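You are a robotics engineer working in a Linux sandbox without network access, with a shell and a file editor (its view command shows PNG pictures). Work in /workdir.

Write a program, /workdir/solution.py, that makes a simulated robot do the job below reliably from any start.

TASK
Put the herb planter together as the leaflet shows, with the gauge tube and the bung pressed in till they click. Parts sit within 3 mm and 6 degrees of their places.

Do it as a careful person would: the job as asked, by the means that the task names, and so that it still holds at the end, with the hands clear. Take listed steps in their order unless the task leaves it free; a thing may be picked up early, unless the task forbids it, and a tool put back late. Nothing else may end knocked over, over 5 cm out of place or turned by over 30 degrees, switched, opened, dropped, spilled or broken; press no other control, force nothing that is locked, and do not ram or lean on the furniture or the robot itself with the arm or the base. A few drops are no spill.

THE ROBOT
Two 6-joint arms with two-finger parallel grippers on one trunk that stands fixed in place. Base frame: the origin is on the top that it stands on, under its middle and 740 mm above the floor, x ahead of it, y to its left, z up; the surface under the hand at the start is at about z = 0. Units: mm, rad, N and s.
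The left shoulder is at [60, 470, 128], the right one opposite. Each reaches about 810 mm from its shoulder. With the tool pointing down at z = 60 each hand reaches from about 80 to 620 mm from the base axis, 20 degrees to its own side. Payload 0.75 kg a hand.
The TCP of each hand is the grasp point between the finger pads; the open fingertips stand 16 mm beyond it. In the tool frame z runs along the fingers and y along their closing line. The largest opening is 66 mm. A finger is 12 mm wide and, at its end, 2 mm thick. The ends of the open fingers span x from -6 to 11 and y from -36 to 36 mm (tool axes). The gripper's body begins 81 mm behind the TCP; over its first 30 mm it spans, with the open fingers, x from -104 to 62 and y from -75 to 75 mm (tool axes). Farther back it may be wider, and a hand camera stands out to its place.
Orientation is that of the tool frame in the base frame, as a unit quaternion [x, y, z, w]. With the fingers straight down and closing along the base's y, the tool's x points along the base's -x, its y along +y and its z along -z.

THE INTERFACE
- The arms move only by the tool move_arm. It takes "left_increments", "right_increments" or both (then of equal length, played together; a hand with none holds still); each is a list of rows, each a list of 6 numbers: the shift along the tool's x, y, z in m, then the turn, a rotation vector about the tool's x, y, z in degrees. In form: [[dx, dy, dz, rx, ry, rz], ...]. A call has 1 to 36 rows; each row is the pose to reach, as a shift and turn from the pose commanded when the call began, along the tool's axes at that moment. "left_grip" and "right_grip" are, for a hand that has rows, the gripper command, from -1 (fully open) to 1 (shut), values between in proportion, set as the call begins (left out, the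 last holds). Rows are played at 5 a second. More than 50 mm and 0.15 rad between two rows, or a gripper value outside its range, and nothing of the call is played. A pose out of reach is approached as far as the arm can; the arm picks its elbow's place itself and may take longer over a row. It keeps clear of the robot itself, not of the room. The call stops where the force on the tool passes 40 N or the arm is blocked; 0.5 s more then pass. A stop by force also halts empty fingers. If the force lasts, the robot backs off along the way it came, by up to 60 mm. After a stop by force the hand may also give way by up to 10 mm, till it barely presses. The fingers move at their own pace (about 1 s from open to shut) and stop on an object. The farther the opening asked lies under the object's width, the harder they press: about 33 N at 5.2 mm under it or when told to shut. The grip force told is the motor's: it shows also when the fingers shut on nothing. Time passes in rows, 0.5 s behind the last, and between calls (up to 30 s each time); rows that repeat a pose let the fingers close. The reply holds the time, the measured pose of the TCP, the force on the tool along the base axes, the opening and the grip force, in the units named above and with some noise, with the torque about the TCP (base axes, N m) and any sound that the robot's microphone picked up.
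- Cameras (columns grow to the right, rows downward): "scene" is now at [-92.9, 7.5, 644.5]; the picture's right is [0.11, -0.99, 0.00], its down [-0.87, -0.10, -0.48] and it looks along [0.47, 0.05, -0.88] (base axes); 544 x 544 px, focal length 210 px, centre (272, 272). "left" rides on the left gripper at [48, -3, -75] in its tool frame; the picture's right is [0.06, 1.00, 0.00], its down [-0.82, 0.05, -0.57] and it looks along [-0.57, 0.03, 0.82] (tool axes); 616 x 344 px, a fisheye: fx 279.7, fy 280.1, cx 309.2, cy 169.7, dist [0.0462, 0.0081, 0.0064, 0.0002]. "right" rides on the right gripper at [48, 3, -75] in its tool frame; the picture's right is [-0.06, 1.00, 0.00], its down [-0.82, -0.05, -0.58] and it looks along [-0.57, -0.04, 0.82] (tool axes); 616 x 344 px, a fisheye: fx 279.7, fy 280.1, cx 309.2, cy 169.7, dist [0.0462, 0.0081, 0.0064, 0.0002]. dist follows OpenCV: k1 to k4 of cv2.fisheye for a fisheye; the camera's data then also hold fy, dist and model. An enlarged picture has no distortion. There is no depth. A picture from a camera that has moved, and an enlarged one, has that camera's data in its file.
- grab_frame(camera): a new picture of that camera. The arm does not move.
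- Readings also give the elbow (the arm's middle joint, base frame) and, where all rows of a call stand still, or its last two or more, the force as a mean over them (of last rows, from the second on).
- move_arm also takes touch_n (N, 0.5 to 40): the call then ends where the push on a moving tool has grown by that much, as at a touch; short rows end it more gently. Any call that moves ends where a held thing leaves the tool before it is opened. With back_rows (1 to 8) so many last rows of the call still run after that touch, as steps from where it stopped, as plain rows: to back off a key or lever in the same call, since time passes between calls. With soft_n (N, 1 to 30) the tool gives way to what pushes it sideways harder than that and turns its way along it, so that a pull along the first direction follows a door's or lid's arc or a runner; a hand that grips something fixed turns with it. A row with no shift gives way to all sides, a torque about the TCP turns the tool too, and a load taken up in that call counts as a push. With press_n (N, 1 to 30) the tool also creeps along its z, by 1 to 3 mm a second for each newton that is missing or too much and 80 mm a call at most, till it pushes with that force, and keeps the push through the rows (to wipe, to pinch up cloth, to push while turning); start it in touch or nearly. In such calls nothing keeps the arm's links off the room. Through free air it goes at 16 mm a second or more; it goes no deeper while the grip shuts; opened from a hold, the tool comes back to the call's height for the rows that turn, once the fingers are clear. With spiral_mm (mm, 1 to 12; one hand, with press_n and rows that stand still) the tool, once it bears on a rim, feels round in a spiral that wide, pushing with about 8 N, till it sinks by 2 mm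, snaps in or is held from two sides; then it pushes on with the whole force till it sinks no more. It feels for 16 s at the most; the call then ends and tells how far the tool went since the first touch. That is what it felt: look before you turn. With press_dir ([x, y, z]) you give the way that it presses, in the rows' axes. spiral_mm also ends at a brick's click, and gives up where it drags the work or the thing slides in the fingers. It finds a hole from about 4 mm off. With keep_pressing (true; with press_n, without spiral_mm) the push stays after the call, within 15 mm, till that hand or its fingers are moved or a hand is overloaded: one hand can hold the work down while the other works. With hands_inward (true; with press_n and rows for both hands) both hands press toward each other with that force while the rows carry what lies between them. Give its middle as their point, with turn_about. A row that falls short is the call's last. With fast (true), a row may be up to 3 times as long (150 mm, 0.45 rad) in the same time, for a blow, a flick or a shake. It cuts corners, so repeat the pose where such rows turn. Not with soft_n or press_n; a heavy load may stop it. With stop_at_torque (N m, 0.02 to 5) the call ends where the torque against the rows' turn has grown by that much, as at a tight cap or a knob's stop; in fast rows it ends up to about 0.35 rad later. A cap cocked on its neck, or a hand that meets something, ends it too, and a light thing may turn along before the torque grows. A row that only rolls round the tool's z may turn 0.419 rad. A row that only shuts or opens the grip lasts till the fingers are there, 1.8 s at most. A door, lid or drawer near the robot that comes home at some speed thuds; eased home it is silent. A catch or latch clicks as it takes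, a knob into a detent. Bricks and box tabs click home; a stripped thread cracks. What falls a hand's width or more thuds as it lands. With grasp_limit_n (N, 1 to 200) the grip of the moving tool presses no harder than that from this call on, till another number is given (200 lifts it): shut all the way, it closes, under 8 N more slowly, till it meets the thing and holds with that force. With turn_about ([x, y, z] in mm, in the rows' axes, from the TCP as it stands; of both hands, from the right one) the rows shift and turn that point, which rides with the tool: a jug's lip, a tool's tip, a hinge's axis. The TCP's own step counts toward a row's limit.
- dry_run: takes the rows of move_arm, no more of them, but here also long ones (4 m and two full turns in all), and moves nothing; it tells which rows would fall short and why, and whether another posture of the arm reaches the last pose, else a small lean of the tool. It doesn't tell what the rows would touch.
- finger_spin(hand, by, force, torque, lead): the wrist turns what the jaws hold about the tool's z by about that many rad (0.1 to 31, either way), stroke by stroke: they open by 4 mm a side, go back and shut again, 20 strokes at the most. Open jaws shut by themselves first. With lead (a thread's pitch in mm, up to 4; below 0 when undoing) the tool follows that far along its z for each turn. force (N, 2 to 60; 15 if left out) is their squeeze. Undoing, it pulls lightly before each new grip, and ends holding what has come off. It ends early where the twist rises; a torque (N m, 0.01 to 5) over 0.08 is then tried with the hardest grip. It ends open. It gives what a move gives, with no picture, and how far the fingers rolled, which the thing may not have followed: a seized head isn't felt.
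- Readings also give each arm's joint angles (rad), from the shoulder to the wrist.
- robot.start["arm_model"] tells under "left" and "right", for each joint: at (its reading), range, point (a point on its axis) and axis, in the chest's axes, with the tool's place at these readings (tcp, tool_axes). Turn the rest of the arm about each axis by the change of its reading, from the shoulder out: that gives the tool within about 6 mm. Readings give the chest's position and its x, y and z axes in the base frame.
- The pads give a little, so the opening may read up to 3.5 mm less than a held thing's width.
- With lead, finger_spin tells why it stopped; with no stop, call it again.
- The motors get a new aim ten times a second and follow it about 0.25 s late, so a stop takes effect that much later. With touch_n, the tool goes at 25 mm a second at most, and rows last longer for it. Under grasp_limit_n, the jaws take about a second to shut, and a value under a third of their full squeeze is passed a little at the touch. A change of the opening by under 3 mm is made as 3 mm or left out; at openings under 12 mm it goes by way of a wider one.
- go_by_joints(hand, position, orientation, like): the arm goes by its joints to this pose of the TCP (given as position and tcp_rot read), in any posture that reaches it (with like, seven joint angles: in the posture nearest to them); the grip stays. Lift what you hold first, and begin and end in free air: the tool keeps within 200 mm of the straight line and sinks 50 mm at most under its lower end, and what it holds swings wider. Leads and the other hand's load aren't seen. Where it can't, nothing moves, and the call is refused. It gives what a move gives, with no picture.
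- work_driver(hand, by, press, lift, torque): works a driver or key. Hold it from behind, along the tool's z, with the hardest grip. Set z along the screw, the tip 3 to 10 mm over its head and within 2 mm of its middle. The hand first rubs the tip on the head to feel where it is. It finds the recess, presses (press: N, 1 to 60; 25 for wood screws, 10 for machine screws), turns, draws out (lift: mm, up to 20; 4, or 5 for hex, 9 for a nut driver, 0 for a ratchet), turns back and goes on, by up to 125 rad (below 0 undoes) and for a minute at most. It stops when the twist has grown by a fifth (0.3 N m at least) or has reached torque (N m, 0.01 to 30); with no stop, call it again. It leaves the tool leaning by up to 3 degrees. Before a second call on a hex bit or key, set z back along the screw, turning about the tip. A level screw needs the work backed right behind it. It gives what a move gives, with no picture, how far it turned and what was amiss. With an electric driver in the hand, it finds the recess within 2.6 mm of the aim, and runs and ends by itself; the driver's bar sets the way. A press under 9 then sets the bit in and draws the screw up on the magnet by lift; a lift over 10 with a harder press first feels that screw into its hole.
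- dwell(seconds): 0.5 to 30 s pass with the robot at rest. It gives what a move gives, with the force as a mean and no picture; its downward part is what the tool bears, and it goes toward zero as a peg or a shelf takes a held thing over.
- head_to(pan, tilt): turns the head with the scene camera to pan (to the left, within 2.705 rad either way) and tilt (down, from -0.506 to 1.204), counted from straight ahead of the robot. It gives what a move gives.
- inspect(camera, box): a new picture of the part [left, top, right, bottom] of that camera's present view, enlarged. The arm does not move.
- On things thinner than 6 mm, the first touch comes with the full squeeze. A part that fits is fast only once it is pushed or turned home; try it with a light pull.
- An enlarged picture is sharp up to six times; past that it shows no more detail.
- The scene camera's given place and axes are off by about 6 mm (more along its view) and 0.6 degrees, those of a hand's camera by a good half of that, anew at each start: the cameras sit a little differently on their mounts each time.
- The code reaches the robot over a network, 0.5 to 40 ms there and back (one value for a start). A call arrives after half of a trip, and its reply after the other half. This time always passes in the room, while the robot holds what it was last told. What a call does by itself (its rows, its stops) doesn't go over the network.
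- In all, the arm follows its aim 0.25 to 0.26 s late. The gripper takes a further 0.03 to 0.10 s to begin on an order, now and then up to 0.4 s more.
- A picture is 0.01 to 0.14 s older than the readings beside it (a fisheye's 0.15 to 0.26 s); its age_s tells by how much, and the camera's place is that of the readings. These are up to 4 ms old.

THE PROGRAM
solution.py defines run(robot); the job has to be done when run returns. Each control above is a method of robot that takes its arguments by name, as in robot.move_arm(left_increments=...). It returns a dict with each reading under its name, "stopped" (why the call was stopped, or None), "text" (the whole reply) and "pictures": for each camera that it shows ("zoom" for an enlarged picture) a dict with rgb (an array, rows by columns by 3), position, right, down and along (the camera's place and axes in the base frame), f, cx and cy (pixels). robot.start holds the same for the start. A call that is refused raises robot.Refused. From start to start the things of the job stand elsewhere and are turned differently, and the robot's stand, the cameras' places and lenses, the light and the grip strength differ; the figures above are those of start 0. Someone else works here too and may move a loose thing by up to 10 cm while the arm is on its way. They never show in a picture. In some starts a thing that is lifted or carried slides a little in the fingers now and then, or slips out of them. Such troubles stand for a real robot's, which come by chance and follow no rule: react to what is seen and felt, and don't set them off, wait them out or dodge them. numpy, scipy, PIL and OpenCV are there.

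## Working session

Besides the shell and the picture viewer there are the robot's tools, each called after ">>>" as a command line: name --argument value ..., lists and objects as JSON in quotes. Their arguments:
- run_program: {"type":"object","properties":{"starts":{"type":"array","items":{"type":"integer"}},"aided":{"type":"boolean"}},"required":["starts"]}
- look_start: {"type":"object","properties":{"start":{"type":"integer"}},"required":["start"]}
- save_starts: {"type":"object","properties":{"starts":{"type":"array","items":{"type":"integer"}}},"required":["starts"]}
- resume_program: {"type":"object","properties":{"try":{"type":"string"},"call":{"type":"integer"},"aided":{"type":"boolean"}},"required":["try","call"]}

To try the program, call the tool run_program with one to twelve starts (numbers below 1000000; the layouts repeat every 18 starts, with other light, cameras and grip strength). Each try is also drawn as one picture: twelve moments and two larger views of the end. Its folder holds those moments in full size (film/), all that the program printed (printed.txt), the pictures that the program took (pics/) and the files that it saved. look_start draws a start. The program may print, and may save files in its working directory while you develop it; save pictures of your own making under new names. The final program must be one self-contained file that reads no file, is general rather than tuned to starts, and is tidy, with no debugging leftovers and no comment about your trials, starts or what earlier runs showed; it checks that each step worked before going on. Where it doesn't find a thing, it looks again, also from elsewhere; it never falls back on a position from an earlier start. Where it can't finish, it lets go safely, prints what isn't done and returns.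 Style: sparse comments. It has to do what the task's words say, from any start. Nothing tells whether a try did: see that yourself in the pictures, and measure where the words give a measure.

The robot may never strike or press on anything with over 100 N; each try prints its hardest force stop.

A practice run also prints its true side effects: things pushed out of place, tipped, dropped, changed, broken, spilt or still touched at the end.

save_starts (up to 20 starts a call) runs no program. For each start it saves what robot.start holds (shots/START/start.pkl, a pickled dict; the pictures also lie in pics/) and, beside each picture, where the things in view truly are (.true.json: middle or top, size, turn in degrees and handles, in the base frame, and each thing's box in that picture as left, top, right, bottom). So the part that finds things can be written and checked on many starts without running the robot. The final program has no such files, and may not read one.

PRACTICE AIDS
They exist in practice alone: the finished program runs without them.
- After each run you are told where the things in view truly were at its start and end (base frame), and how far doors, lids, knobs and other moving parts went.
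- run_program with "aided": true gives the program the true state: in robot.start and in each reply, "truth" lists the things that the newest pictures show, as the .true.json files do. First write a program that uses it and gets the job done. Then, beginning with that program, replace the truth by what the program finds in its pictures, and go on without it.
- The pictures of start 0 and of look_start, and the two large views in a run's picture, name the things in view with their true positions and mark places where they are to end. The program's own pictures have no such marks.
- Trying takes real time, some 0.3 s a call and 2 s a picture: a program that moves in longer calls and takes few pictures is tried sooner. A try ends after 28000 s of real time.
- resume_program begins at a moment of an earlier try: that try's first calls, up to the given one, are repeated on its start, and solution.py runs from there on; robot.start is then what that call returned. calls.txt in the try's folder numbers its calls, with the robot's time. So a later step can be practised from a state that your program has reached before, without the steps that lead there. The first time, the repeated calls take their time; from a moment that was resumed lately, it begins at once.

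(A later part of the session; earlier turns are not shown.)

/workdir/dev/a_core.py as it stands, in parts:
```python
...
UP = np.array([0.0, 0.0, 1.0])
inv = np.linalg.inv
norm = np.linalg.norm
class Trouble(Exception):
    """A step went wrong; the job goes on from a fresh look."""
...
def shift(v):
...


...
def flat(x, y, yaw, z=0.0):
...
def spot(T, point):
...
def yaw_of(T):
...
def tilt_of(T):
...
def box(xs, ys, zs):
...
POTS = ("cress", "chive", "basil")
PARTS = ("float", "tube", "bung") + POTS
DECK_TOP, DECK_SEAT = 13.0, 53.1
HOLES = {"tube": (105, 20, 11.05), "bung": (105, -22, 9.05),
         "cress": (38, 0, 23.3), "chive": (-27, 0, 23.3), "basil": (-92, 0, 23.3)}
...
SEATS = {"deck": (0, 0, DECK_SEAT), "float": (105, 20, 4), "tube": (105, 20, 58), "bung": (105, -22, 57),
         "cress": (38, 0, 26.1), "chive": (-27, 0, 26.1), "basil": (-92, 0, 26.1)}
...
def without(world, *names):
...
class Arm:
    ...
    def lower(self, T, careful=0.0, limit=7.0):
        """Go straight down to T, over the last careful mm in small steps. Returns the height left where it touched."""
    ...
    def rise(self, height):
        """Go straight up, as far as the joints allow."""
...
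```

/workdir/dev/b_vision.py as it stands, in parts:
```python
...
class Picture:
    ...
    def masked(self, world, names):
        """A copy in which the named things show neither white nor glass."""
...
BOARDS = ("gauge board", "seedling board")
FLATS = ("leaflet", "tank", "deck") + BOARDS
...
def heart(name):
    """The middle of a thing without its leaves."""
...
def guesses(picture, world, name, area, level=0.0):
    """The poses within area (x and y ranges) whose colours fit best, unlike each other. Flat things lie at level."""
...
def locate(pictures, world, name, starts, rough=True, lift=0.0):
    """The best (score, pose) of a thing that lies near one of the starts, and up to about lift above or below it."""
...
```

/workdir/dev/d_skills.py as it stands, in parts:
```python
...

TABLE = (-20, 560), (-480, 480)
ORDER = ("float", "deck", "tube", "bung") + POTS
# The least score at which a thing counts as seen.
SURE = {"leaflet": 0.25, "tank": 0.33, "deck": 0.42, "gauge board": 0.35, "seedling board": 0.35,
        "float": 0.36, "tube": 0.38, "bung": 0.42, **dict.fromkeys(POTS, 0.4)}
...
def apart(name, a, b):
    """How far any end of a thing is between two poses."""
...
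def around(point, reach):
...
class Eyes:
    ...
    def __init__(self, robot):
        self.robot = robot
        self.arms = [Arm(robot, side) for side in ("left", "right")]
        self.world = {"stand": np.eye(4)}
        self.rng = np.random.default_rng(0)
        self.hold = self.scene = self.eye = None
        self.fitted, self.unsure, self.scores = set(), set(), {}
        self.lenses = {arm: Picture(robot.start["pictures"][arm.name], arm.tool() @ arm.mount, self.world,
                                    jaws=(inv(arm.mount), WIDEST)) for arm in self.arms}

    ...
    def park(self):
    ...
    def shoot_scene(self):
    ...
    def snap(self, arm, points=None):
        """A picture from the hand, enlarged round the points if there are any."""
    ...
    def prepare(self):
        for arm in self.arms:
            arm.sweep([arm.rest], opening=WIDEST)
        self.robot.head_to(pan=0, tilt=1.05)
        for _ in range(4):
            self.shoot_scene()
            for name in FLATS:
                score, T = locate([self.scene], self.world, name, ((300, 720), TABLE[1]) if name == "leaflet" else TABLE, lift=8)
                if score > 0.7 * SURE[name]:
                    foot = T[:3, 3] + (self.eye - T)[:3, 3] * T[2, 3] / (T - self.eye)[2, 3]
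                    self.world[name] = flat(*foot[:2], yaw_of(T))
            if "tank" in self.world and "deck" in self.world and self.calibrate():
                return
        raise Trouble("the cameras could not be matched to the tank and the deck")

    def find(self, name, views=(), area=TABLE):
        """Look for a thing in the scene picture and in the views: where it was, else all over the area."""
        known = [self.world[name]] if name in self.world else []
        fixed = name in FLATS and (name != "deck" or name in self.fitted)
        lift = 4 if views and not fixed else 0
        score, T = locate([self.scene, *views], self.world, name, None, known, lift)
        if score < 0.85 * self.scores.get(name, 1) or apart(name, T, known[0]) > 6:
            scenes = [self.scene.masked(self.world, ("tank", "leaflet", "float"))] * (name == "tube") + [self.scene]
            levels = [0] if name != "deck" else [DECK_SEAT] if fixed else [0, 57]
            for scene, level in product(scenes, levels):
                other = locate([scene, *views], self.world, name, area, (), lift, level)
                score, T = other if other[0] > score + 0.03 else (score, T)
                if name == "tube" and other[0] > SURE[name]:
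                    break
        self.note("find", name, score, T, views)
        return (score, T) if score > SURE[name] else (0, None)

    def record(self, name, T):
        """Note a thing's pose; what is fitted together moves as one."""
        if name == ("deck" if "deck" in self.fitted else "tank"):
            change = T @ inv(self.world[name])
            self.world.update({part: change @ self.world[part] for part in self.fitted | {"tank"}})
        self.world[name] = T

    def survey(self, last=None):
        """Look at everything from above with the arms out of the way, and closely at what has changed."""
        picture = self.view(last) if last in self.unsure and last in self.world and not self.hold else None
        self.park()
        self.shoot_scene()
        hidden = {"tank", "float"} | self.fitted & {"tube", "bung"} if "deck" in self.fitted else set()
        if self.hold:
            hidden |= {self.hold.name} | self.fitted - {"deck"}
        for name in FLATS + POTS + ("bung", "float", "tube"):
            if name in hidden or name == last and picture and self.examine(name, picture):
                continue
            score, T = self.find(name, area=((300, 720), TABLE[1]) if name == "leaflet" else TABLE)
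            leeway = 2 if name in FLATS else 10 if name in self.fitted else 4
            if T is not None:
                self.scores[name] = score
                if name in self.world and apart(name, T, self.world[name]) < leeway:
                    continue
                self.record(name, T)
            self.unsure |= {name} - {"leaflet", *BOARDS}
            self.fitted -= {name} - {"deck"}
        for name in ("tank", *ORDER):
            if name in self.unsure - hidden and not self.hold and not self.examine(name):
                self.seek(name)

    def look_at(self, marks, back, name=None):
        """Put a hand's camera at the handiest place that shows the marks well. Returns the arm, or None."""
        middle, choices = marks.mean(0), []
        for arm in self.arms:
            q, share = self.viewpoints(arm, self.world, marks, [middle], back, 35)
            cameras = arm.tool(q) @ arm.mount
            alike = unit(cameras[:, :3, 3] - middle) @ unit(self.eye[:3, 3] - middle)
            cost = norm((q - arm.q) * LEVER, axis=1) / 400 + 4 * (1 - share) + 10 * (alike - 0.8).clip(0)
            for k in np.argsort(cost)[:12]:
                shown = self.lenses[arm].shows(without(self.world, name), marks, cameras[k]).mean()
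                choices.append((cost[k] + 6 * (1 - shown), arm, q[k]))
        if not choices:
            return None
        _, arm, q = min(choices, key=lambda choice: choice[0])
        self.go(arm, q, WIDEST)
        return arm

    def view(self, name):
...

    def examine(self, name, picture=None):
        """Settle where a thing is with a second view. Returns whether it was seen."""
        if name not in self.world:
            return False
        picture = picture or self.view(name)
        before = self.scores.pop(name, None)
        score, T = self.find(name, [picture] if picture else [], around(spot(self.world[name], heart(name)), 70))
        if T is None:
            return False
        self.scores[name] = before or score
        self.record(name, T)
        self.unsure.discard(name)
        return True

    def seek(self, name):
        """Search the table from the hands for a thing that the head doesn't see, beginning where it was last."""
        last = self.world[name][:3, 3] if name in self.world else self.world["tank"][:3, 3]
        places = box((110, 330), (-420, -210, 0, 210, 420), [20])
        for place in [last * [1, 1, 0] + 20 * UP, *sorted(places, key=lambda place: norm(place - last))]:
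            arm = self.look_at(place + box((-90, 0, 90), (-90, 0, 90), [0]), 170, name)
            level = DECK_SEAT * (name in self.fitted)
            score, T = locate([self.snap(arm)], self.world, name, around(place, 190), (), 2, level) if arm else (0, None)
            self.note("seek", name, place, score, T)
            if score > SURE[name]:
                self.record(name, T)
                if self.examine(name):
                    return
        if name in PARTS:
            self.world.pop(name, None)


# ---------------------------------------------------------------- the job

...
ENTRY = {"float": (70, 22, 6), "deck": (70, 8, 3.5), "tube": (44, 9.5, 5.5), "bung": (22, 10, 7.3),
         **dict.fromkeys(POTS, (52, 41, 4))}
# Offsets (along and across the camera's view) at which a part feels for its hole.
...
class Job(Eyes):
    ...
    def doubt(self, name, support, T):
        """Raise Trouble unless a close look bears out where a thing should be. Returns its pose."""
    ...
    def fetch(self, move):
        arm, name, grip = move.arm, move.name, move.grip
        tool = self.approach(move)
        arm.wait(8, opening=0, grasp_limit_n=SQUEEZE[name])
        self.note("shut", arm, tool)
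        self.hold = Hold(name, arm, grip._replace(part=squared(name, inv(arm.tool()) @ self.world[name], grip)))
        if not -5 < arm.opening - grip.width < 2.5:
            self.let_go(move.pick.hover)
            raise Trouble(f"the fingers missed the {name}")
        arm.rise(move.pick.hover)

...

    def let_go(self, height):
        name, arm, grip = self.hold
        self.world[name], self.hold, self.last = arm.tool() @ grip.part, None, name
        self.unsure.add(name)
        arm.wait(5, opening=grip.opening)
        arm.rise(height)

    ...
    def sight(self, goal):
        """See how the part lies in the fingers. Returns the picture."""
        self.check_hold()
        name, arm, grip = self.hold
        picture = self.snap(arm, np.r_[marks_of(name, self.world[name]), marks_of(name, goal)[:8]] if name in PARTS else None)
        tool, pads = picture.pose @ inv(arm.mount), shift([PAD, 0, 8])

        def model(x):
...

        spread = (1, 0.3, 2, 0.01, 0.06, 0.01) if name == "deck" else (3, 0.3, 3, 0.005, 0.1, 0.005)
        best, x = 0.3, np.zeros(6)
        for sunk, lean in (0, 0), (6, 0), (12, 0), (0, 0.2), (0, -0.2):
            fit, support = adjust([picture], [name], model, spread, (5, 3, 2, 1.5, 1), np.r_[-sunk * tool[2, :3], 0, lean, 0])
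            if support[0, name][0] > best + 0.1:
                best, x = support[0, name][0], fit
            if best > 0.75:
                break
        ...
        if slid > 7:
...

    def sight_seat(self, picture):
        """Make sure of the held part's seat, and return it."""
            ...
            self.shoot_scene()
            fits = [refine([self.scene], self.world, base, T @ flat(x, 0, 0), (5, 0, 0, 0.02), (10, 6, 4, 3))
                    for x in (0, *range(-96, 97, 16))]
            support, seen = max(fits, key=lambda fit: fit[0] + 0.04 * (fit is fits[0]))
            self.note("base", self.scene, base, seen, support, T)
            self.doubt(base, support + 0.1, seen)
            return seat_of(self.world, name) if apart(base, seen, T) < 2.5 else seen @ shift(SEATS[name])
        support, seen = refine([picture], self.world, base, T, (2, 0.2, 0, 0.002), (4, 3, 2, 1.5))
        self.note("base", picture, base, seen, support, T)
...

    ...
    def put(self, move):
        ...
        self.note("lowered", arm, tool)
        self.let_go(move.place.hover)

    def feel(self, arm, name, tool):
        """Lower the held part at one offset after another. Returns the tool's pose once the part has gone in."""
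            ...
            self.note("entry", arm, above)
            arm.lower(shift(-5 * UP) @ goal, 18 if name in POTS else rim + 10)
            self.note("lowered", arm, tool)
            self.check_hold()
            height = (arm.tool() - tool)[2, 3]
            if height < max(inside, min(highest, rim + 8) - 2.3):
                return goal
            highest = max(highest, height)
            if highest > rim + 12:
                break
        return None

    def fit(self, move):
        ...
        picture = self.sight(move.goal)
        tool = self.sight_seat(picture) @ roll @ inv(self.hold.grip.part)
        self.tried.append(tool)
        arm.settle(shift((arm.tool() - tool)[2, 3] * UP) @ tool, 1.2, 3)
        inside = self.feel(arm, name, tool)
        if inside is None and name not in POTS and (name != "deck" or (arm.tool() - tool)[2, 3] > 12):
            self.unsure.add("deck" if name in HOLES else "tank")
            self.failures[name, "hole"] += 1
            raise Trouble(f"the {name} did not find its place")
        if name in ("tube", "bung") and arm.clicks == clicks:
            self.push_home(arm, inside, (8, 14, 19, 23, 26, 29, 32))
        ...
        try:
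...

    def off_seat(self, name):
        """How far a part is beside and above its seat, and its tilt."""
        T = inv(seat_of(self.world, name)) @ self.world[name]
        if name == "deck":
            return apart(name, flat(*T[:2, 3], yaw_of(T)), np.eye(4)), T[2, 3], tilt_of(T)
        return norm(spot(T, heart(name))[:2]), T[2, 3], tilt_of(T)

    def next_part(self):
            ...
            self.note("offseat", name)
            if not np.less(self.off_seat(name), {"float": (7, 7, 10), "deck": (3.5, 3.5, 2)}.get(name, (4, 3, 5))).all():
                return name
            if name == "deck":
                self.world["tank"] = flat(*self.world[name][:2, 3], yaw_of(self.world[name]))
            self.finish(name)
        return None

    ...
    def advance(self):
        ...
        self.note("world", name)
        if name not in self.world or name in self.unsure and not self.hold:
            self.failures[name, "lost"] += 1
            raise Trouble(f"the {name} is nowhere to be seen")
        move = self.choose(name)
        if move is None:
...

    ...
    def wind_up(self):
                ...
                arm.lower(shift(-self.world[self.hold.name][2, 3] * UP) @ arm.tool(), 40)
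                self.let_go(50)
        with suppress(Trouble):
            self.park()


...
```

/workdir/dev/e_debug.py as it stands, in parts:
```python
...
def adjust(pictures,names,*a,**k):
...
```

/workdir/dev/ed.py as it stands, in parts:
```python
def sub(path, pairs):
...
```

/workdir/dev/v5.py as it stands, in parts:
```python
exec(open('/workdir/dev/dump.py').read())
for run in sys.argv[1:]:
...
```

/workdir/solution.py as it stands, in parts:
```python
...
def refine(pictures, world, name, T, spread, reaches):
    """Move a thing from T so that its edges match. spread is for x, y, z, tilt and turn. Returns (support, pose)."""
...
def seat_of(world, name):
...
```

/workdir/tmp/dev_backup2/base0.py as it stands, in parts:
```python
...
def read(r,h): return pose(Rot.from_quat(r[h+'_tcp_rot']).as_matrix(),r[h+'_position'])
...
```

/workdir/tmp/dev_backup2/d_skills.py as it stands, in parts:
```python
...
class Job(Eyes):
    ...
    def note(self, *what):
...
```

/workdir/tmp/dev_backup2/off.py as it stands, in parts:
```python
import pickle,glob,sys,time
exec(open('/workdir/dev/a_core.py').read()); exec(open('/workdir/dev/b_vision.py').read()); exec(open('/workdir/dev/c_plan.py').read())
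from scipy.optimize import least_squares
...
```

```bash
cd /workdir && cat dev/ed.py && cat > /tmp/e1.py <<'EOF'
import sys; sys.path.insert(0,'/workdir/dev')
from ed import sub
sub('/workdir/dev/d_skills.py', [
('''TABLE = (-20, 560), (-480, 480)
''','''TABLE, BACK = ((-20, 560), (-480, 480)), ((300, 720), (-480, 480))
'''),
('''        self.world = {"stand": np.eye(4)}
''','''        self.world = {"stand": np.eye(4), "shoulders": np.eye(4)}
'''),
('''        self.fitted, self.unsure, self.scores = set(), set(), {}
''','''        self.fitted, self.unsure, self.missing, self.scores = set(), set(), set(), {}
'''),
('''                score, T = locate([self.scene], self.world, name, ((300, 720), TABLE[1]) if name == "leaflet" else TABLE, lift=8)
''','''                starts = guesses(self.scene, self.world, name, BACK if name == "leaflet" else TABLE)
                score, T = locate([self.scene], self.world, name, starts, lift=8)
'''),
])
s=open('/workdir/dev/d_skills.py').read()
a=s.index('    def find(self, name'); b=s.index('    def record(self')
s=s[:a]+'''    def search(self, pictures, name, area, starts=()):
        """The best (score, pose) of a thing near one of the starts or where the first picture's colours suggest it."""
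        first, *others = pictures
        levels = [0] if name != "deck" else [DECK_SEAT] if name in self.fitted else [0, DECK_SEAT, DECK_SEAT + 7]
        for picture in [first.masked(self.world, ("tank", "leaflet", "float"))] * (name == "tube") + [first]:
            found = [T for level in levels for T in guesses(picture, self.world, name, area, level)]
            score, T = locate([picture, *others], self.world, name, [*starts, *found])
            if score > SURE[name]:
                break
        return score, T

    def find(self, name, area, views=()):
        """Look for a thing in the scene picture and in the views: where it was, else all over the area."""
        pictures, known = [self.scene, *views], [self.world[name]] if name in self.world else []
        score, T = locate(pictures, self.world, name, known, rough=False)
        if score < 0.85 * self.scores.get(name, 2) or T is not None and apart(name, T, known[0]) > 3:
            other = self.search(pictures, name, area, known)
            score, T = other if other[0] > score + 0.03 else (score, T)
        if views and T is not None and name in ORDER and name not in self.fitted:
            other = locate(pictures, self.world, name, [T], lift=4)
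            score, T = other if other[0] > score + 0.06 else (score, T)
        self.note("find", name, score, T, views)
        return score, T

'''+s[b:]
a=s.index('    def survey(self'); b=s.index('    def look_at(self')
s=s[:a]+'''    def survey(self, last=None):
        """Look at everything from above with the arms out of the way, and closely at what has changed."""
        picture = self.view(last) if last in self.unsure and last in self.world and not self.hold else None
        self.park()
        self.shoot_scene()
        former = dict(self.world)
        for name in ("deck", "tank", "leaflet") + BOARDS + POTS + ("bung", "float", "tube"):
            if self.hidden(name) or name == last and picture and self.examine(name, picture):
                continue
            score, T = self.find(name, BACK if name == "leaflet" else TABLE)
            leeway = 2 if name in FLATS else 10 if name in self.fitted else 4
            if score >= 0.6 * self.scores.get(name, 2) and (T is None or apart(name, T, self.world[name]) < leeway):
                continue
            self.scores.pop(name, None)
            if score > SURE[name]:
                self.record(name, T)
                self.scores[name] = score
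            self.unsure |= {name} - {"leaflet", *BOARDS}
            self.fitted -= {name} - {"deck"}
        for name in ("deck", "tank") + PARTS if not self.hold else ():
            if name in self.unsure - self.missing and not self.hidden(name) and not self.examine(name):
                self.seek(name, former.get(name, former["tank"])[:3, 3])

    def hidden(self, name):
        """Whether there is no use in looking for a thing from above."""
        if self.hold and name in {self.hold.name} | self.fitted - {"deck"}:
            return True
        covered = self.world["deck"][2, 3] > 40 and not (self.hold and self.hold.name == "deck")
        return covered and name in {"tank"} | self.fitted & {"float", "tube", "bung"}

'''+s[b:]
a=s.index('    def examine(self'); b=s.index('# ---------------------------------------------------------------- the job')
s=s[:a]+'''    def examine(self, name, picture=None):
        """Settle where a thing is with a second view. Returns whether it was seen."""
        if name not in self.world:
            return False
        picture = picture or self.view(name)
        self.scores.pop(name, None)
        score, T = self.find(name, around(spot(self.world[name], heart(name)), 70), [picture] if picture else [])
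        if score > SURE[name]:
            self.record(name, T)
            self.scores[name] = locate([self.scene], self.world, name, [T], rough=False)[0]
            self.unsure.discard(name)
        return score > SURE[name]

    def seek(self, name, last):
        """Search the table from the hands for a thing that the head doesn't see, beginning where it was last."""
        before = without(self.world, *{name} & set(PARTS))
        places = box((110, 330), (-420, -210, 0, 210, 420), [20])
        for place in [last * [1, 1, 0] + 20 * UP, *sorted(places, key=lambda place: norm(place - last))]:
            arm = self.look_at(place + box((-90, 0, 90), (-90, 0, 90), [0]), 170, name)
            score, T = self.search([self.snap(arm)], name, around(place, 190)) if arm else (0, None)
            self.note("seek", name, place, score, T)
            if score > SURE[name]:
                self.record(name, T)
                if self.examine(name):
                    return
            self.world = dict(before)
        self.missing.add(name)


'''+s[b:]
open('/workdir/dev/d_skills.py','w').write(s)
EOF
python3 /tmp/e1.py; cat dev/v3.py dev/v5.py dev/dump.py dev/p1.py; ls runs 2>/dev/null | tail -5; ls
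```

```text
def sub(path, pairs):
    s=open(path).read()
    for a,b in pairs:
        assert s.count(a)==1,(path,a,s.count(a))
        s=s.replace(a,b)
    open(path,'w').write(s)
exec(open('/workdir/dev/dump.py').read())
for run in sys.argv[1:]:
  for d in dumps(run,['held']):
    n=d['name']; t=d['truth'].get(n)
    if t and n!='deck':
        c=lambda T: spot(T,np.array([0,0,t['size'][2]/2]))-t['centre']
        print(run[-2:],n,'true tilt',t['tilt'],'prior %.1f est %.1f'%(tilt_of(d['T0']),tilt_of(d['T'])),c(d['T0']).round(1),c(d['T']).round(1))
exec(open('/workdir/dev/dump.py').read())
for run in sys.argv[1:]:
  for d in dumps(run,['base']):
    if d['jaws'] is not None: continue
    p=pic_of(d); w=d['world']; t=d['truth']['tank']; T=d['T0']
    sc=p.masked(w,['deck'])
    s0,T0=refine([sc],without(w,'tank'),'tank',T,(15,0,0,0.1),(6,4,3)); a0=agreement(sc,w,'tank',T0)
    G=guesses(sc,w,'tank',[(c-120,c+120) for c in T[:2,3]]); out=[]
    for g in G:
        s,Tg=refine([sc],without(w,'tank'),'tank',g,(15,0,0,0.1),(20,14,9,6,4,3)); out.append(f"{s:.2f}/{agreement(sc,w,'tank',Tg):.2f}@{norm(Tg[:2,3]-t['centre'][:2]):.0f}")
    print(run,f"known {s0:.2f}/{a0:.2f}@{norm(T0[:2,3]-t['centre'][:2]):.0f} |",' '.join(out))
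    if norm(T[:2,3]-t['centre'][:2])<8:
        rng=np.random.default_rng(0); o=[]
        for k in range(14):
            a=rng.uniform(0,6.3); r=rng.uniform(15,90); F=T@flat(r*np.cos(a),r*np.sin(a),rng.normal()*0.1) if k>3 else T@flat((-60,-20,20,60)[k],0,0)
            s,Tg=refine([sc],without(w,'tank'),'tank',F,(15,0,0,0.1),(6,4,3)); o.append(f"{s:.2f}/{agreement(sc,w,'tank',Tg):.2f}")
        print('    wrong',' '.join(o))
exec(open('/workdir/dev/off.py').read())
def dumps(run,kinds=None):
    with open(f'/workdir/runs/{run}/dump.pkl','rb') as f:
        while True:
            try: d=pickle.load(f)
            except EOFError: return
            if kinds is None or d['kind'] in kinds: d['run']=run; yield d
def pic_of(d):
    data=dict(d['data']); data['rgb']=cv2.imdecode(data['rgb'],1)
    return Picture(data,d['pose'],d['world'],d['mat'],d['jaws'])
exec(open('/workdir/dev/off.py').read())
W=pickle.load(open('tmp/w2.pkl','rb'))
def tl(T): return round(180-float(tilt_of(T)))
for n in map(int,sys.argv[1:]):
    arms=list(arms_of(n).values()); world=dict(W[n]); world['stand']=np.eye(4); print('== layout',n%18)
    for name in ('float','deck','tube','bung')+POTS:
        for k in range(4):
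            t0=time.time(); P=Planner(arms,world,name); m=P.onward()
            if m is None: print('  ',name,'NO PLAN',round(float(tilt_of(world[name])))); world[name]=P.seat; break
            kind=m.kind+('' if m.kind=='fit' else str((m.goal-(m.kind=='shove')*world[name])[:2,3].round())+f't{tilt_of(m.goal):.0f}')
            h=(inv(m.grip.part)@[PAD,0,8,1])[2]
            if m.cost>14 or kind!='fit': print(f'   {name:6s} t{tilt_of(world[name]):3.0f} {m.arm.name[0]} {kind:22s} cost {m.cost:4.1f} lean {m.grip.lean:4d} h {h:3.0f} gap {(m.grip.opening-m.grip.width)/2:.0f} pick {m.pick.cost:4.1f}/{tl(m.pick.tool)}/{m.pick.hover} place {m.place.cost:4.1f}/{tl(m.place.tool)}/{m.place.hover} {time.time()-t0:.1f}s',flush=True)
            world[name]=m.goal
            if kind=='fit':
                if name in('tube','bung'):
                    m=Planner(arms,world,name).press()
                    if m is None or m.cost>5: print('   press',name,m and m.cost)
                break
015_start8
016_start40
016_start41
016_start42
016_start45
build.sh
dev
lg.sh
mont.py
pics
runs
shots
solution.py
start0
tmp
```

```bash
cd /workdir && cat > /tmp/e2.py <<'EOF'
import sys; sys.path.insert(0,'/workdir/dev')
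from ed import sub
P='/workdir/dev/d_skills.py'
sub(P, [
('''        former = dict(self.world)
''','''        former, self.scores = dict(self.world), without(self.scores, *self.unsure)
'''),
('''        self.world[name] = T

    def survey''','''        self.world[name] = T
        self.missing.discard(name)

    def survey'''),
('''(52, 41, 4))}''','''(52, 41, 20))}'''),
('''            self.let_go(move.pick.hover)
            raise Trouble(f"the fingers missed''','''            self.let_go(self.world[name], move.pick.hover)
            raise Trouble(f"the fingers missed'''),
('''    def let_go(self, height):
        name, arm, grip = self.hold
        self.world[name], self.hold, self.last = arm.tool() @ grip.part, None, name
''','''    def let_go(self, T, height):
        """Release the held part, which should come to rest at T, and rise."""
        name, arm, grip = self.hold
        self.world[name], self.hold, self.last = T, None, name
'''),
('''        spread = (1, 0.3, 2, 0.01, 0.06, 0.01) if name == "deck" else (3, 0.3, 3, 0.005, 0.1, 0.005)
        best, x = 0.3, np.zeros(6)
        for sunk, lean in (0, 0), (6, 0), (12, 0), (0, 0.2), (0, -0.2):
            fit, support = adjust([picture], [name], model, spread, (5, 3, 2, 1.5, 1), np.r_[-sunk * tool[2, :3], 0, lean, 0])
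            if support[0, name][0] > best + 0.1:
                best, x = support[0, name][0], fit
''','''        tight = 1.5, 0.3, 1.5, 0.005, 0.015, 0.005
        loose = (1.5, 0.3, 3, 0.01, 0.06, 0.01) if name == "deck" else (3, 0.3, 3, 0.005, 0.1, 0.005)
        best, x = 0.3, np.zeros(6)
        for spread, sunk, lean in (tight, 0, 0), (tight, 6, 0), (tight, 12, 0), (loose, 0, 0), (loose, 0, 0.2), (loose, 0, -0.2):
            fit, support = adjust([picture], [name], model, spread, (5, 3, 2, 1.5, 1), np.r_[-sunk * tool[2, :3], 0, lean, 0])
            if support[0, name][0] > best + 0.08:
                best, x = support[0, name][0], fit
'''),
('''            fits = [refine([self.scene], self.world, base, T @ flat(x, 0, 0), (5, 0, 0, 0.02), (10, 6, 4, 3))
                    for x in (0, *range(-96, 97, 16))]
            support, seen = max(fits, key=lambda fit: fit[0] + 0.04 * (fit is fits[0]))
            self.note("base", self.scene, base, seen, support, T)
            self.doubt(base, support + 0.1, seen)
            return seat_of(self.world, name) if apart(base, seen, T) < 2.5 else seen @ shift(SEATS[name])
''','''            scene = self.scene.masked(self.world, [name])
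            starts = [T @ flat(x, 0, 0) for x in (0, *range(-96, 97, 12))] + guesses(scene, self.world, base, around(T[:, 3], 120))
            fits = [refine([scene], self.world, base, start, (8, 0, 0, 0.05), (6, 4, 3)) for start in starts]
            support, seen = max(fits, key=lambda fit: fit[0] + 0.05 * (fit is fits[0]))
            self.note("base", self.scene, base, seen, support, T)
            self.doubt(base, support, seen)
            return seat_of(self.world, name)
'''),
('''        self.let_go(move.place.hover)

    def feel''','''        self.let_go(move.goal, move.place.hover)

    def feel'''),
('''            arm.lower(shift(-5 * UP) @ goal, 18 if name in POTS else rim + 10)
''','''            arm.lower(shift(-7 * UP) @ goal, 20 if name in POTS else rim + 12)
'''),
('''            if height < max(inside, min(highest, rim + 8) - 2.3):
                return goal
            highest = max(highest, height)
            if highest > rim + 12:
                break
''','''            if not -5.5 < height < rim + 12:
                break
            if height < max(inside, min(highest, rim + 8) - 2.3):
                return goal
            highest = max(highest, height)
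'''),
('''        tool = self.sight_seat(picture) @ roll @ inv(self.hold.grip.part)
''','''        seat = self.sight_seat(picture)
        tool = seat @ roll @ inv(self.hold.grip.part)
'''),
('''        if inside is None and name not in POTS and (name != "deck" or (arm.tool() - tool)[2, 3] > 12):
            self.unsure.add("deck" if name in HOLES else "tank")
            self.failures[name, "hole"] += 1
''','''        on_rim = name == "deck" and self.failures[name, "hole"] and 0 < (arm.tool() - tool)[2, 3] < 12
        if inside is None and not on_rim:
            self.unsure.add("deck" if name in HOLES else "tank")
            self.failures[name, "hole"] += 1
'''),
('''            self.let_go(move.place.hover)
        finally:''','''            self.let_go(shift(UP * (7 if inside is None else 3 if name in PLUGS else 0)) @ seat, move.place.hover)
        finally:'''),
('''        T = inv(seat_of(self.world, name)) @ self.world[name]
        if name == "deck":
            return apart(name, flat(*T[:2, 3], yaw_of(T)), np.eye(4)), T[2, 3], tilt_of(T)
        return norm(spot(T, heart(name))[:2]), T[2, 3], tilt_of(T)
''','''        T = inv(seat_of(self.world, name)) @ self.world[name]
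        return norm(spot(T, heart(name))[:2]), abs(T[2, 3]), tilt_of(T)
'''),
('''{"float": (7, 7, 10), "deck": (3.5, 3.5, 2)}''','''{"float": (7, 7, 10), "deck": (120, 3.5, 1.2)}'''),
('''                self.world["tank"] = flat(*self.world[name][:2, 3], yaw_of(self.world[name]))
''','''                self.record("tank", flat(*self.world[name][:2, 3], yaw_of(self.world[name])))
'''),
('''        if name not in self.world or name in self.unsure and not self.hold:
            self.failures[name, "lost"] += 1
            raise Trouble(f"the {name} is nowhere to be seen")
''','''        for needed in name, "deck" if name in HOLES else "tank":
            if needed in self.missing and not self.hidden(needed):
                self.missing.remove(needed)
                self.failures[name, "lost"] += 1
                raise Trouble(f"the {needed} is nowhere to be seen")
'''),
('''                self.let_go(50)
''','''                self.let_go(arm.tool() @ self.hold.grip.part, 50)
'''),
])
s=open(P).read()
s=s.replace('("tube", "bung")','PLUGS').replace('ORDER = ("float", "deck", "tube", "bung") + POTS','ORDER = ("float", "deck") + PLUGS + POTS')
open(P,'w').write(s)
sub('/workdir/dev/a_core.py',[('''PARTS = ("float", "tube", "bung") + POTS
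''','''PLUGS = ("tube", "bung")
PARTS = ("float",) + PLUGS + POTS
''')])
sub('/workdir/dev/p1.py',[("world['stand']=np.eye(4);","world['stand']=world['shoulders']=np.eye(4);")])
EOF
python3 /tmp/e2.py; grep -n "PLUGS" dev/d_skills.py; ./build.sh dev/e_debug.py; python3 -m pyflakes solution.py 2>/dev/null | head; cat lg.sh build.sh
```

```text
6:ORDER = ("float", "deck") + PLUGS + POTS
517:        if name in PLUGS and arm.clicks == clicks:
519:        snapped = name in PLUGS and arm.clicks > clicks
521:            self.let_go(shift(UP * (7 if inside is None else 3 if name in PLUGS else 0)) @ seat, move.place.hover)
536:            if name in PLUGS or name in self.unsure or name not in self.world:
562:        if name in PLUGS and np.less(self.off_seat(name), (3.5, 8, 7)).all() and self.failures[name, "press"] < 3:
 1777 11155 91187 solution.py
#!/bin/sh
# lg.sh folder [from-call] [to-call]
grep -v '^\[[0-9]* [0-9]*s\]      ' /workdir/runs/$1/log.txt | sed 's/WORLD next \([a-z]*\) {.*}/WORLD \1/' | awk -v a=${2:-0} -v b=${3:-99999} '{n=substr($1,2)+0; if (substr($1,1,1)!="[" || (n>=a && n<=b)) print}' | sed 's/  */ /g' | cut -c1-${4:-200}
#!/bin/sh
cd /workdir && cat dev/a_core.py dev/b_vision.py dev/c_plan.py dev/d_skills.py "$@" > solution.py && python3 -c "import ast;ast.parse(open('solution.py').read())" && wc solution.py
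```

>>> run_program --starts '[40,43,44,46]' --aided true

```text
start 40: the program ran to its end; ended at 803 s after 649 calls; force stops 0; side effects: none; picture: runs/017_start40/film.png
truly, at the start (base frame, mm): planter tank middle [113.0, 70.0, 30.0], turned -89.0 degrees; planter deck middle [260.0, 70.0, 7.0], turned -90.0 degrees; basil seedling middle [177.0, 325.0, 62.0], turned 14.0 degrees; chive seedling middle [262.0, 157.0, 32.0], turned -179.0 degrees; cress seedling middle [286.0, 331.0, 62.0], turned -118.0 degrees; level float middle [305.0, -137.0, 45.0], turned -16.0 degrees; gauge tube middle [214.0, -87.0, 13.0], turned -111.0 degrees; filler bung middle [224.0, -195.0, 12.0], turned 105.0 degrees; seedling board middle [185.0, 290.0, 9.0], turned -90.0 degrees; planter leaflet middle [460.0, 94.0, 133.0], turned -85.0 degrees; gauge board middle [185.0, -145.0, 9.0], turned -90.0 degrees
truly, at the end (base frame, mm): planter tank middle [113.0, 70.0, 30.0], turned -89.0 degrees; planter deck middle [113.0, 69.0, 60.0], turned -90.0 degrees; basil seedling middle [113.0, 160.0, 70.0], turned -145.0 degrees; chive seedling middle [113.0, 96.0, 70.0], turned -161.0 degrees; cress seedling middle [114.0, 30.0, 70.0], turned -73.0 degrees; level float middle [135.0, -35.0, 49.0], turned -180.0 degrees; gauge tube middle [134.0, -36.0, 91.0], turned 97.0 degrees; filler bung middle [92.0, -36.0, 69.0], turned 41.0 degrees; seedling board middle [185.0, 290.0, 9.0], turned -90.0 degrees; gauge board middle [185.0, -145.0, 9.0], turned -90.0 degrees
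the deck is not where it was
the planter is put together

start 43: the program ran to its end; ended at 714 s after 596 calls; force stops 0; side effects: none; picture: runs/017_start43/film.png
truly, at the start (base frame, mm): planter tank middle [225.0, -13.0, 30.0], turned -87.0 degrees; planter deck middle [350.0, -30.0, 7.0], turned -88.0 degrees; basil seedling middle [285.0, 190.0, 62.0], turned -90.0 degrees; chive seedling middle [353.0, 282.0, 27.0], turned 0.0 degrees; cress seedling middle [173.0, 214.0, 62.0], turned 76.0 degrees; level float middle [340.0, -208.0, 63.0], turned -61.0 degrees; gauge tube middle [285.0, -245.0, 43.0], turned -90.0 degrees; filler bung middle [248.0, -309.0, 12.0], turned -180.0 degrees; seedling board middle [285.0, 190.0, 9.0], turned -90.0 degrees; planter leaflet middle [541.0, -141.0, 133.0], turned -93.0 degrees; gauge board middle [285.0, -245.0, 9.0], turned -90.0 degrees
truly, at the end (base frame, mm): planter tank middle [224.0, -13.0, 30.0], turned -87.0 degrees; planter deck middle [224.0, -14.0, 60.0], turned -87.0 degrees; basil seedling middle [220.0, 77.0, 70.0], turned 138.0 degrees; chive seedling middle [223.0, 12.0, 70.0], turned 165.0 degrees; cress seedling middle [226.0, -53.0, 70.0], turned -51.0 degrees; level float middle [251.0, -117.0, 49.0], turned 170.0 degrees; gauge tube middle [250.0, -118.0, 91.0], turned 117.0 degrees; filler bung middle [208.0, -121.0, 69.0], turned 129.0 degrees; gauge board middle [285.0, -245.0, 9.0], turned -90.0 degrees; seedling board middle [285.0, 190.0, 9.0], turned -90.0 degrees
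the planter is put together

start 44: the program ran to its end; ended at 725 s after 607 calls; force stops 0; side effects: none; picture: runs/017_start44/film.png
truly, at the start (base frame, mm): planter tank middle [227.0, -32.0, 30.0], turned -92.0 degrees; planter deck middle [376.0, -31.0, 7.0], turned -95.0 degrees; basil seedling middle [280.0, 181.0, 62.0], turned 93.0 degrees; chive seedling middle [422.0, 299.0, 27.0], turned -52.0 degrees; cress seedling middle [191.0, 177.0, 62.0], turned 24.0 degrees; level float middle [136.0, -225.0, 12.0], turned 86.0 degrees; gauge tube middle [303.0, -249.0, 43.0], turned -91.0 degrees; filler bung middle [395.0, -186.0, 12.0], turned 177.0 degrees; seedling board middle [304.0, 189.0, 9.0], turned -84.0 degrees; gauge board middle [303.0, -249.0, 9.0], turned -91.0 degrees; planter leaflet middle [556.0, -33.0, 133.0], turned -93.0 degrees
truly, at the end (base frame, mm): planter tank middle [227.0, -31.0, 30.0], turned -92.0 degrees; planter deck middle [227.0, -32.0, 60.0], turned -92.0 degrees; basil seedling middle [231.0, 60.0, 70.0], turned -23.0 degrees; chive seedling middle [228.0, -6.0, 70.0], turned 104.0 degrees; cress seedling middle [226.0, -70.0, 70.0], turned 116.0 degrees; level float middle [242.0, -137.0, 49.0], turned 173.0 degrees; gauge tube middle [243.0, -138.0, 91.0], turned -115.0 degrees; filler bung middle [201.0, -136.0, 69.0], turned -174.0 degrees; gauge board middle [303.0, -249.0, 9.0], turned -91.0 degrees; seedling board middle [304.0, 189.0, 9.0], turned -84.0 degrees
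the planter is put together

start 46: the program ran to its end; ended at 721 s after 601 calls; force stops 0; side effects: none; picture: runs/017_start46/film.png
truly, at the start (base frame, mm): planter tank middle [166.0, 79.0, 30.0], turned -89.0 degrees; planter deck middle [291.0, 83.0, 7.0], turned -89.0 degrees; basil seedling middle [336.0, 384.0, 27.0], turned -19.0 degrees; chive seedling middle [407.0, 203.0, 27.0], turned 111.0 degrees; cress seedling middle [152.0, 290.0, 62.0], turned -90.0 degrees; level float middle [161.0, -86.0, 45.0], turned 55.0 degrees; gauge tube middle [235.0, -145.0, 43.0], turned -90.0 degrees; filler bung middle [108.0, -161.0, 12.0], turned 92.0 degrees; seedling board middle [235.0, 290.0, 9.0], turned -90.0 degrees; gauge board middle [235.0, -145.0, 9.0], turned -90.0 degrees
truly, at the end (base frame, mm): planter tank middle [166.0, 77.0, 30.0], turned -89.0 degrees; planter deck middle [166.0, 77.0, 60.0], turned -89.0 degrees; basil seedling middle [164.0, 168.0, 70.0], turned -170.0 degrees; chive seedling middle [166.0, 103.0, 70.0], turned 73.0 degrees; cress seedling middle [167.0, 38.0, 70.0], turned 44.0 degrees; level float middle [189.0, -27.0, 49.0], turned 35.0 degrees; gauge tube middle [188.0, -28.0, 91.0], turned -107.0 degrees; filler bung middle [146.0, -29.0, 69.0], turned -180.0 degrees; seedling board middle [235.0, 290.0, 9.0], turned -90.0 degrees; gauge board middle [235.0, -145.0, 9.0], turned -90.0 degrees
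the planter is put together
```

```bash
cd /workdir; ./lg.sh 017_start40 0 9999 170 | grep -v -E "grasp err|shut err|entry err|push err" | head -120
```

```text
[44 92s] calib [83. 86. 79. 73. 75. 81. 89. 86. 83. 83. 87. 91. 87.] 
 [[ 0. -0.1 -0.7 0.4 0.6 0.1 -1. -0.1 -0.4 -0.3 -1.1 -0.2 -1.4 -0.3 -1. 0.6 0.3]
 [ 0.2 -0.1 0.7 -2. -1.1 0. -0. -0.5 -0.2 0.3 0.2 -0.4 -0.8 0.5 0.3 -0.1 -0. ]] [-4.4 -2.1 2.1 -0.6 0.4 -0. ]
[48 97s] find leaflet 0.49 0 [464.4 93. -0. ] moved 9.5 tilt 0
[51 112s] examine deck True [261.5 69. 0. ] moved 0.1 deck err [ 1.5 -1. -0.5] tilt 0/0 z [0.0, 13.0] d001_exam_deck.jpg
[54 116s] examine tank True [114.6 69.3 -0. ] moved 1.2 tank err [ 1.6 -0.7 -0. ] tilt 0/0 z [0.0, 60.0] d002_exam_tank.jpg
[57 120s] examine float True [ 306.1 -137.8 0.4] moved 0.7 float err [ 1.1 -1. -0.1] tilt 0/0 z [0.0, 89.0] d003_exam_float.jpg
[60 123s] examine tube True [246.1 -97.2 14.3] moved 1.5 tube err [ 0.9 -1.3 -0.1] tilt 92/92 z [-8.0, 33.0] d004_exam_tube.jpg
[63 127s] examine bung True [ 224.6 -196.4 -0.2] moved 0.3 bung err [ 0.6 -1.4 -0.7] tilt 0/0 z [0.0, 23.0] d005_exam_bung.jpg
[67 136s] examine cress True [288.4 330.3 17.9] moved 0.7 cress err [ 2. -0.7 -0.1] tilt 0/0 z [18.0, 106.0] d006_exam_cress.jpg
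[70 141s] find chive 0.69 1 [262.8 200.5 34.6] moved 7.4 tilt 93
[70 141s] examine chive True [262.8 200.5 34.6] moved 7.4 chive err [ 1.8 -0.4 0.5] tilt 93/93 z [3.0, 61.0] d007_exam_chive.jpg
[73 145s] examine basil True [179.2 324.6 18.2] moved 0.5 basil err [ 2.1 -0.5 0.2] tilt 0/0 z [18.0, 106.0] d008_exam_basil.jpg
[73 145s] WORLD float d009_world.jpg
[73 145s] MOVE fit float right to [135.3 -35.6 4. ] tilt 0 cost 1.4 lean -5 open 25.8 hover 40 80 tooltilt 5
[77 155s] fetch float support 0.77 agree 0.73 moved [ 0.5 -0.1 0.2] 0.6 d010_fetch_float.jpg
[98 183s] held float support 0.92 agree 0.78 moved [-0. -0.3 -1.6] 1.8 [ 0.9 0.3 2. 0.1 -1. -0. ] d011_held_float.jpg
[98 183s] base tank support 0.73 agree 0.13 moved [0.2 0.3 0.1] 0.4 d012_base_tank.jpg
[126 204s] lowered err [0.9 1.5 0.6] [ 0.6 -0.4 0.2] F [-1.4 -3.3 -0.8] open 10.8 clicks 0
[138 219s] examine float True [136.6 -35.4 4.3] moved 1.1 float err [ 1.5 -0.5 -0.2] tilt 0/0 z [4.0, 93.0] d013_exam_float.jpg
[138 219s] offseat float [1.2 0.3 0.2]
[138 219s] FITTED float float err [ 0.3 -0.6 -0.5] tilt 0/0 z [4.0, 93.0]
[138 219s] WORLD deck d014_world.jpg
[138 219s] MOVE put chive right to [ 375. -210. 0.] tilt 0 cost 5.0 lean -55 open 66.0 hover 40 40 tooltilt 55
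[141 228s] fetch chive support 0.73 agree 0.87 moved [ 0.4 -0.4 -0.8] 1.0 d015_fetch_chive.jpg
[164 258s] held chive support 0.77 agree 0.76 moved [-1.1 3. -2. ] 4.4 [-0.5 0.3 4.2 0.1 1.6 -0.1] d016_held_chive.jpg
[171 264s] lowered err [1.1 1.9 0.7] [ 0.3 -0.7 0. ] F [ 0. 1.2 -1.5] open 52.8 clicks 0
[183 279s] examine chive True [ 376.3 -208.9 0.1] moved 1.7 chive err [ 1.2 -1. 0. ] tilt 0/0 z [0.0, 88.0] d017_exam_chive.jpg
[183 279s] WORLD deck d018_world.jpg
[183 279s] MOVE fit deck left to [114.6 69.3 53.1] tilt 0 cost 4.1 lean 0 open 38 hover 40 80 tooltilt 0
[186 287s] fetch deck support 0.19 agree 0.07 moved [ 0.9 0. -0.1] 1.6 d019_fetch_deck.jpg
[186 287s] PRINT the deck is not where it was
[190 291s] find deck 0.85 0 [256.2 98.7 0. ] moved 30.2 tilt 0
[193 300s] examine deck True [256.3 98.7 0. ] moved 0.1 deck err [ 1.3 -1.3 -0.5] tilt 0/0 z [0.0, 13.0] d020_exam_deck.jpg
[193 300s] WORLD deck d021_world.jpg
[193 300s] MOVE fit deck left to [114.6 69.3 53.1] tilt 0 cost 4.2 lean 0 open 38 hover 60 80 tooltilt 0
[196 309s] fetch deck support 0.88 agree 0.82 moved [-0.2 -0.1 0.6] 1.1 d022_fetch_deck.jpg
[217 330s] held deck support 0.92 agree 0.51 moved [ 0. 0.1 -0. ] 0.3 [-0.1 0.2 0. 0. -0.1 0.2] d023_held_deck.jpg
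[220 330s] base tank support 0.62 agree 0.21 moved [0.3 0.3 0. ] 0.7 d024_base_tank.jpg
[240 347s] lowered err [ 0.1 -0.7 0.5] [ 0.4 -0.1 0. ] F [ 0.1 -1.4 -1.2] open 17.1 clicks 0
[252 360s] examine deck True [114.9 68.8 53.1] moved 0.8 deck err [ 1.9 -0.2 -0.4] tilt 0/0 z [53.0, 66.0] d025_exam_deck.jpg
[252 360s] offseat deck [0.6 0. 0. ]
[252 360s] FITTED deck deck err [ 1.9 -0.2 -0.4] tilt 0/0 z [53.0, 66.0]
[252 360s] WORLD tube d026_world.jpg
[252 360s] MOVE put tube right to [ 268.3 -252.5 14.9] tilt 92 cost 21.8 lean -95 open 28 hover 80 40 tooltilt 3
[255 373s] fetch tube support 0.86 agree 0.36 moved [-0.1 0. 0. ] 0.2 d027_fetch_tube.jpg
[286 412s] held tube support 0.92 agree 0.26 moved [ 0. -0.1 -0. ] 0.2 [-0.2 0.1 -0.1 -0. -0.5 -0.2] d028_held_tube.jpg
[293 418s] lowered err [ 0.4 0.4 -0.5] [-0.2 0.2 -0. ] F [-0.3 1.4 -0.7] open 21.0 clicks 0
[305 430s] examine tube True [ 265.9 -251.8 14. ] moved 2.6 tube err [ 1.2 -1.2 -0.4] tilt 93/92 z [-8.0, 33.0] d029_exam_tube.jpg
[305 430s] WORLD tube d030_world.jpg
[305 430s] MOVE put tube right to [ 180. -285. 0.] tilt 0 cost 6.2 lean 50 open 36 hover 40 40 tooltilt 50
[308 437s] fetch tube support 0.76 agree 0.65 moved [0.4 0.1 1. ] 1.2 d031_fetch_tube.jpg
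[333 468s] held tube support 0.91 agree 0.81 moved [-0.1 -0.1 0.2] 0.4 [ 0.4 0. -0.2 0.4 -0.1 0.4] d032_held_tube.jpg
[340 473s] lowered err [-0.5 0.3 0. ] [-0.5 0.4 0.2] F [ 4.3 -1. 2.1] open 21.0 clicks 0
[352 484s] examine tube True [ 179.7 -285.3 1.1] moved 1.2 tube err [ 1.7 -1.2 0.6] tilt 0/0 z [0.0, 65.0] d033_exam_tube.jpg
[352 484s] WORLD tube d034_world.jpg
[352 484s] MOVE fit tube right to [135.4 -36.1 58. ] tilt 0 cost 1.5 lean -5 open 36 hover 40 60 tooltilt 5
[355 494s] fetch tube support 0.84 agree 0.66 moved [-0.5 -0.1 0.3] 0.7 d035_fetch_tube.jpg
[381 526s] held tube support 0.90 agree 0.16 moved [-0.2 0.2 -0. ] 0.3 [ 0.5 0.1 0. 0.3 -0.2 -0. ] d036_held_tube.jpg
[381 526s] base deck support 0.77 agree 0.61 moved [-0.6 -0.1 0. ] 0.6 d037_base_deck.jpg
[398 539s] lowered err [-0.3 0.4 2.2] [-0.2 0. -0.1] F [-1.5 -4.3 -1.2] open 19.9 clicks 0
[404 544s] TEXT heard: snap
[410 550s] FITTED tube tube err [ 1.4 -0.1 -0.5] tilt 0/0 z [58.0, 123.0]
[414 554s] WORLD bung d038_world.jpg
[414 554s] MOVE fit bung right to [ 93.4 -36.3 57. ] tilt 0 cost 5.4 lean -5 open 38.8 hover 40 80 tooltilt 5
[417 559s] fetch bung support 0.81 agree 0.62 moved [0.3 0.2 0.4] 0.6 d039_fetch_bung.jpg
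[447 588s] held bung support 0.89 agree 0.89 moved [-0.3 -0. 0.6] 0.7 [ 0.4 0.2 -1.3 -0. 0.4 -0. ] d040_held_bung.jpg
[447 588s] base deck support 0.63 agree 0.41 moved [-1.1 0.2 -0. ] 1.2 d041_base_deck.jpg
[461 599s] lowered err [-0. 0.1 5.8] [-0.3 -0.2 0.1] F [-0.7 2.3 1.7] open 23.4 clicks 1
[466 602s] TEXT heard: snap
[472 609s] FITTED bung bung err [ 1.4 -0.3 -0.5] tilt 0/1 z [57.0, 80.0]
[476 613s] WORLD cress d042_world.jpg
[476 613s] MOVE fit cress left to [115.1 30.8 26.1] tilt 0 cost 4.3 lean 0 open 66.0 hover 40 80 tooltilt 0
[479 621s] fetch cress support 0.77 agree 0.67 moved [-0.3 -0.4 -0.2] 0.9 d043_fetch_cress.jpg
[505 648s] held cress support 0.77 agree 0.84 moved [0.1 0. 0.4] 0.4 [ 0.1 0.2 -0.8 0.1 0.2 -0. ] d044_held_cress.jpg
[505 648s] base deck support 0.77 agree 0.49 moved [-0.3 -0.3 0. ] 0.5 d045_base_deck.jpg
[524 662s] lowered err [ 0.2 -0.9 -0.7] [-0.2 -0.5 -0.1] F [ 0.6 -3.3 0. ] open 52.8 clicks 0
[536 675s] examine cress True [115.5 29.5 25.2] moved 1.6 cress err [ 1.5 -0.3 -0.8] tilt 0/0 z [26.0, 114.0] d046_exam_cress.jpg
[536 675s] offseat cress [1.2 0.9 0.4]
[536 675s] FITTED cress cress err [1.1 0.8 0.1] tilt 0/0 z [26.0, 114.0]
[536 675s] WORLD chive d047_world.jpg
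[536 675s] MOVE fit chive right to [114.8 95.8 26.1] tilt 0 cost 5.3 lean -5 open 66.0 hover 40 60 tooltilt 5
[539 682s] fetch chive support 0.79 agree 0.63 moved [ 0.2 -0.3 1. ] 1.3 d048_fetch_chive.jpg
[558 708s] held chive support 0.74 agree 0.76 moved [-0.1 -0.3 -0.3] 0.5 [ 0.4 0.3 0.5 0.1 0.4 -0. ] d049_held_chive.jpg
[558 708s] base deck support 0.81 agree 0.49 moved [-0.3 -0.8 0. ] 0.9 d050_base_deck.jpg
[581 728s] lowered err [ 0.1 0.7 -0.2] [-0. -0.3 0.1] F [0.6 6.4 4.6] open 52.5 clicks 2
[593 742s] examine chive True [114.8 96. 26. ] moved 1.0 chive err [ 1.7 -0.3 -0. ] tilt 0/0 z [26.0, 114.0] d051_exam_chive.jpg
[593 742s] offseat chive [0.1 0.1 0.4]
[593 742s] FITTED chive chive err [ 1.8 -0.2 0.1] tilt 0/0 z [26.0, 114.0]
[593 742s] WORLD basil d052_world.jpg
[593 742s] MOVE fit basil left to [114.5 160.8 26.1] tilt 0 cost 4.3 lean 0 open 66.0 hover 40 80 tooltilt 0
[596 749s] fetch basil support 0.75 agree 0.57 moved [-0.1 -0. -0. ] 0.4 d053_fetch_basil.jpg
[620 778s] held basil support 0.76 agree 0.76 moved [ 0.1 0.1 -0.1] 0.2 [ 0.1 0.2 0.1 0.1 0.4 -0. ] d054_held_basil.jpg
[620 778s] base deck support 0.79 agree 0.33 moved [ 0.1 -0.5 0. ] 0.5 d055_base_deck.jpg
[637 790s] lowered err [-0.1 -0.6 -0.1] [-0.2 -0.1 -0.1] F [-0.5 0. -0.2] open 52.8 clicks 0
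[649 803s] examine basil True [114.9 159.9 26. ] moved 0.5 basil err [ 1.6 -0.1 -0. ] tilt 0/0 z [26.0, 114.0] d056_exam_basil.jpg
[649 803s] offseat basil [0.9 0.1 0.4]
[649 803s] FITTED basil basil err [1.5 0.8 0.1] tilt 0/0 z [26.0, 114.0]
[649 803s] PRINT the planter is put together
[649 803s] END cpu 81
```

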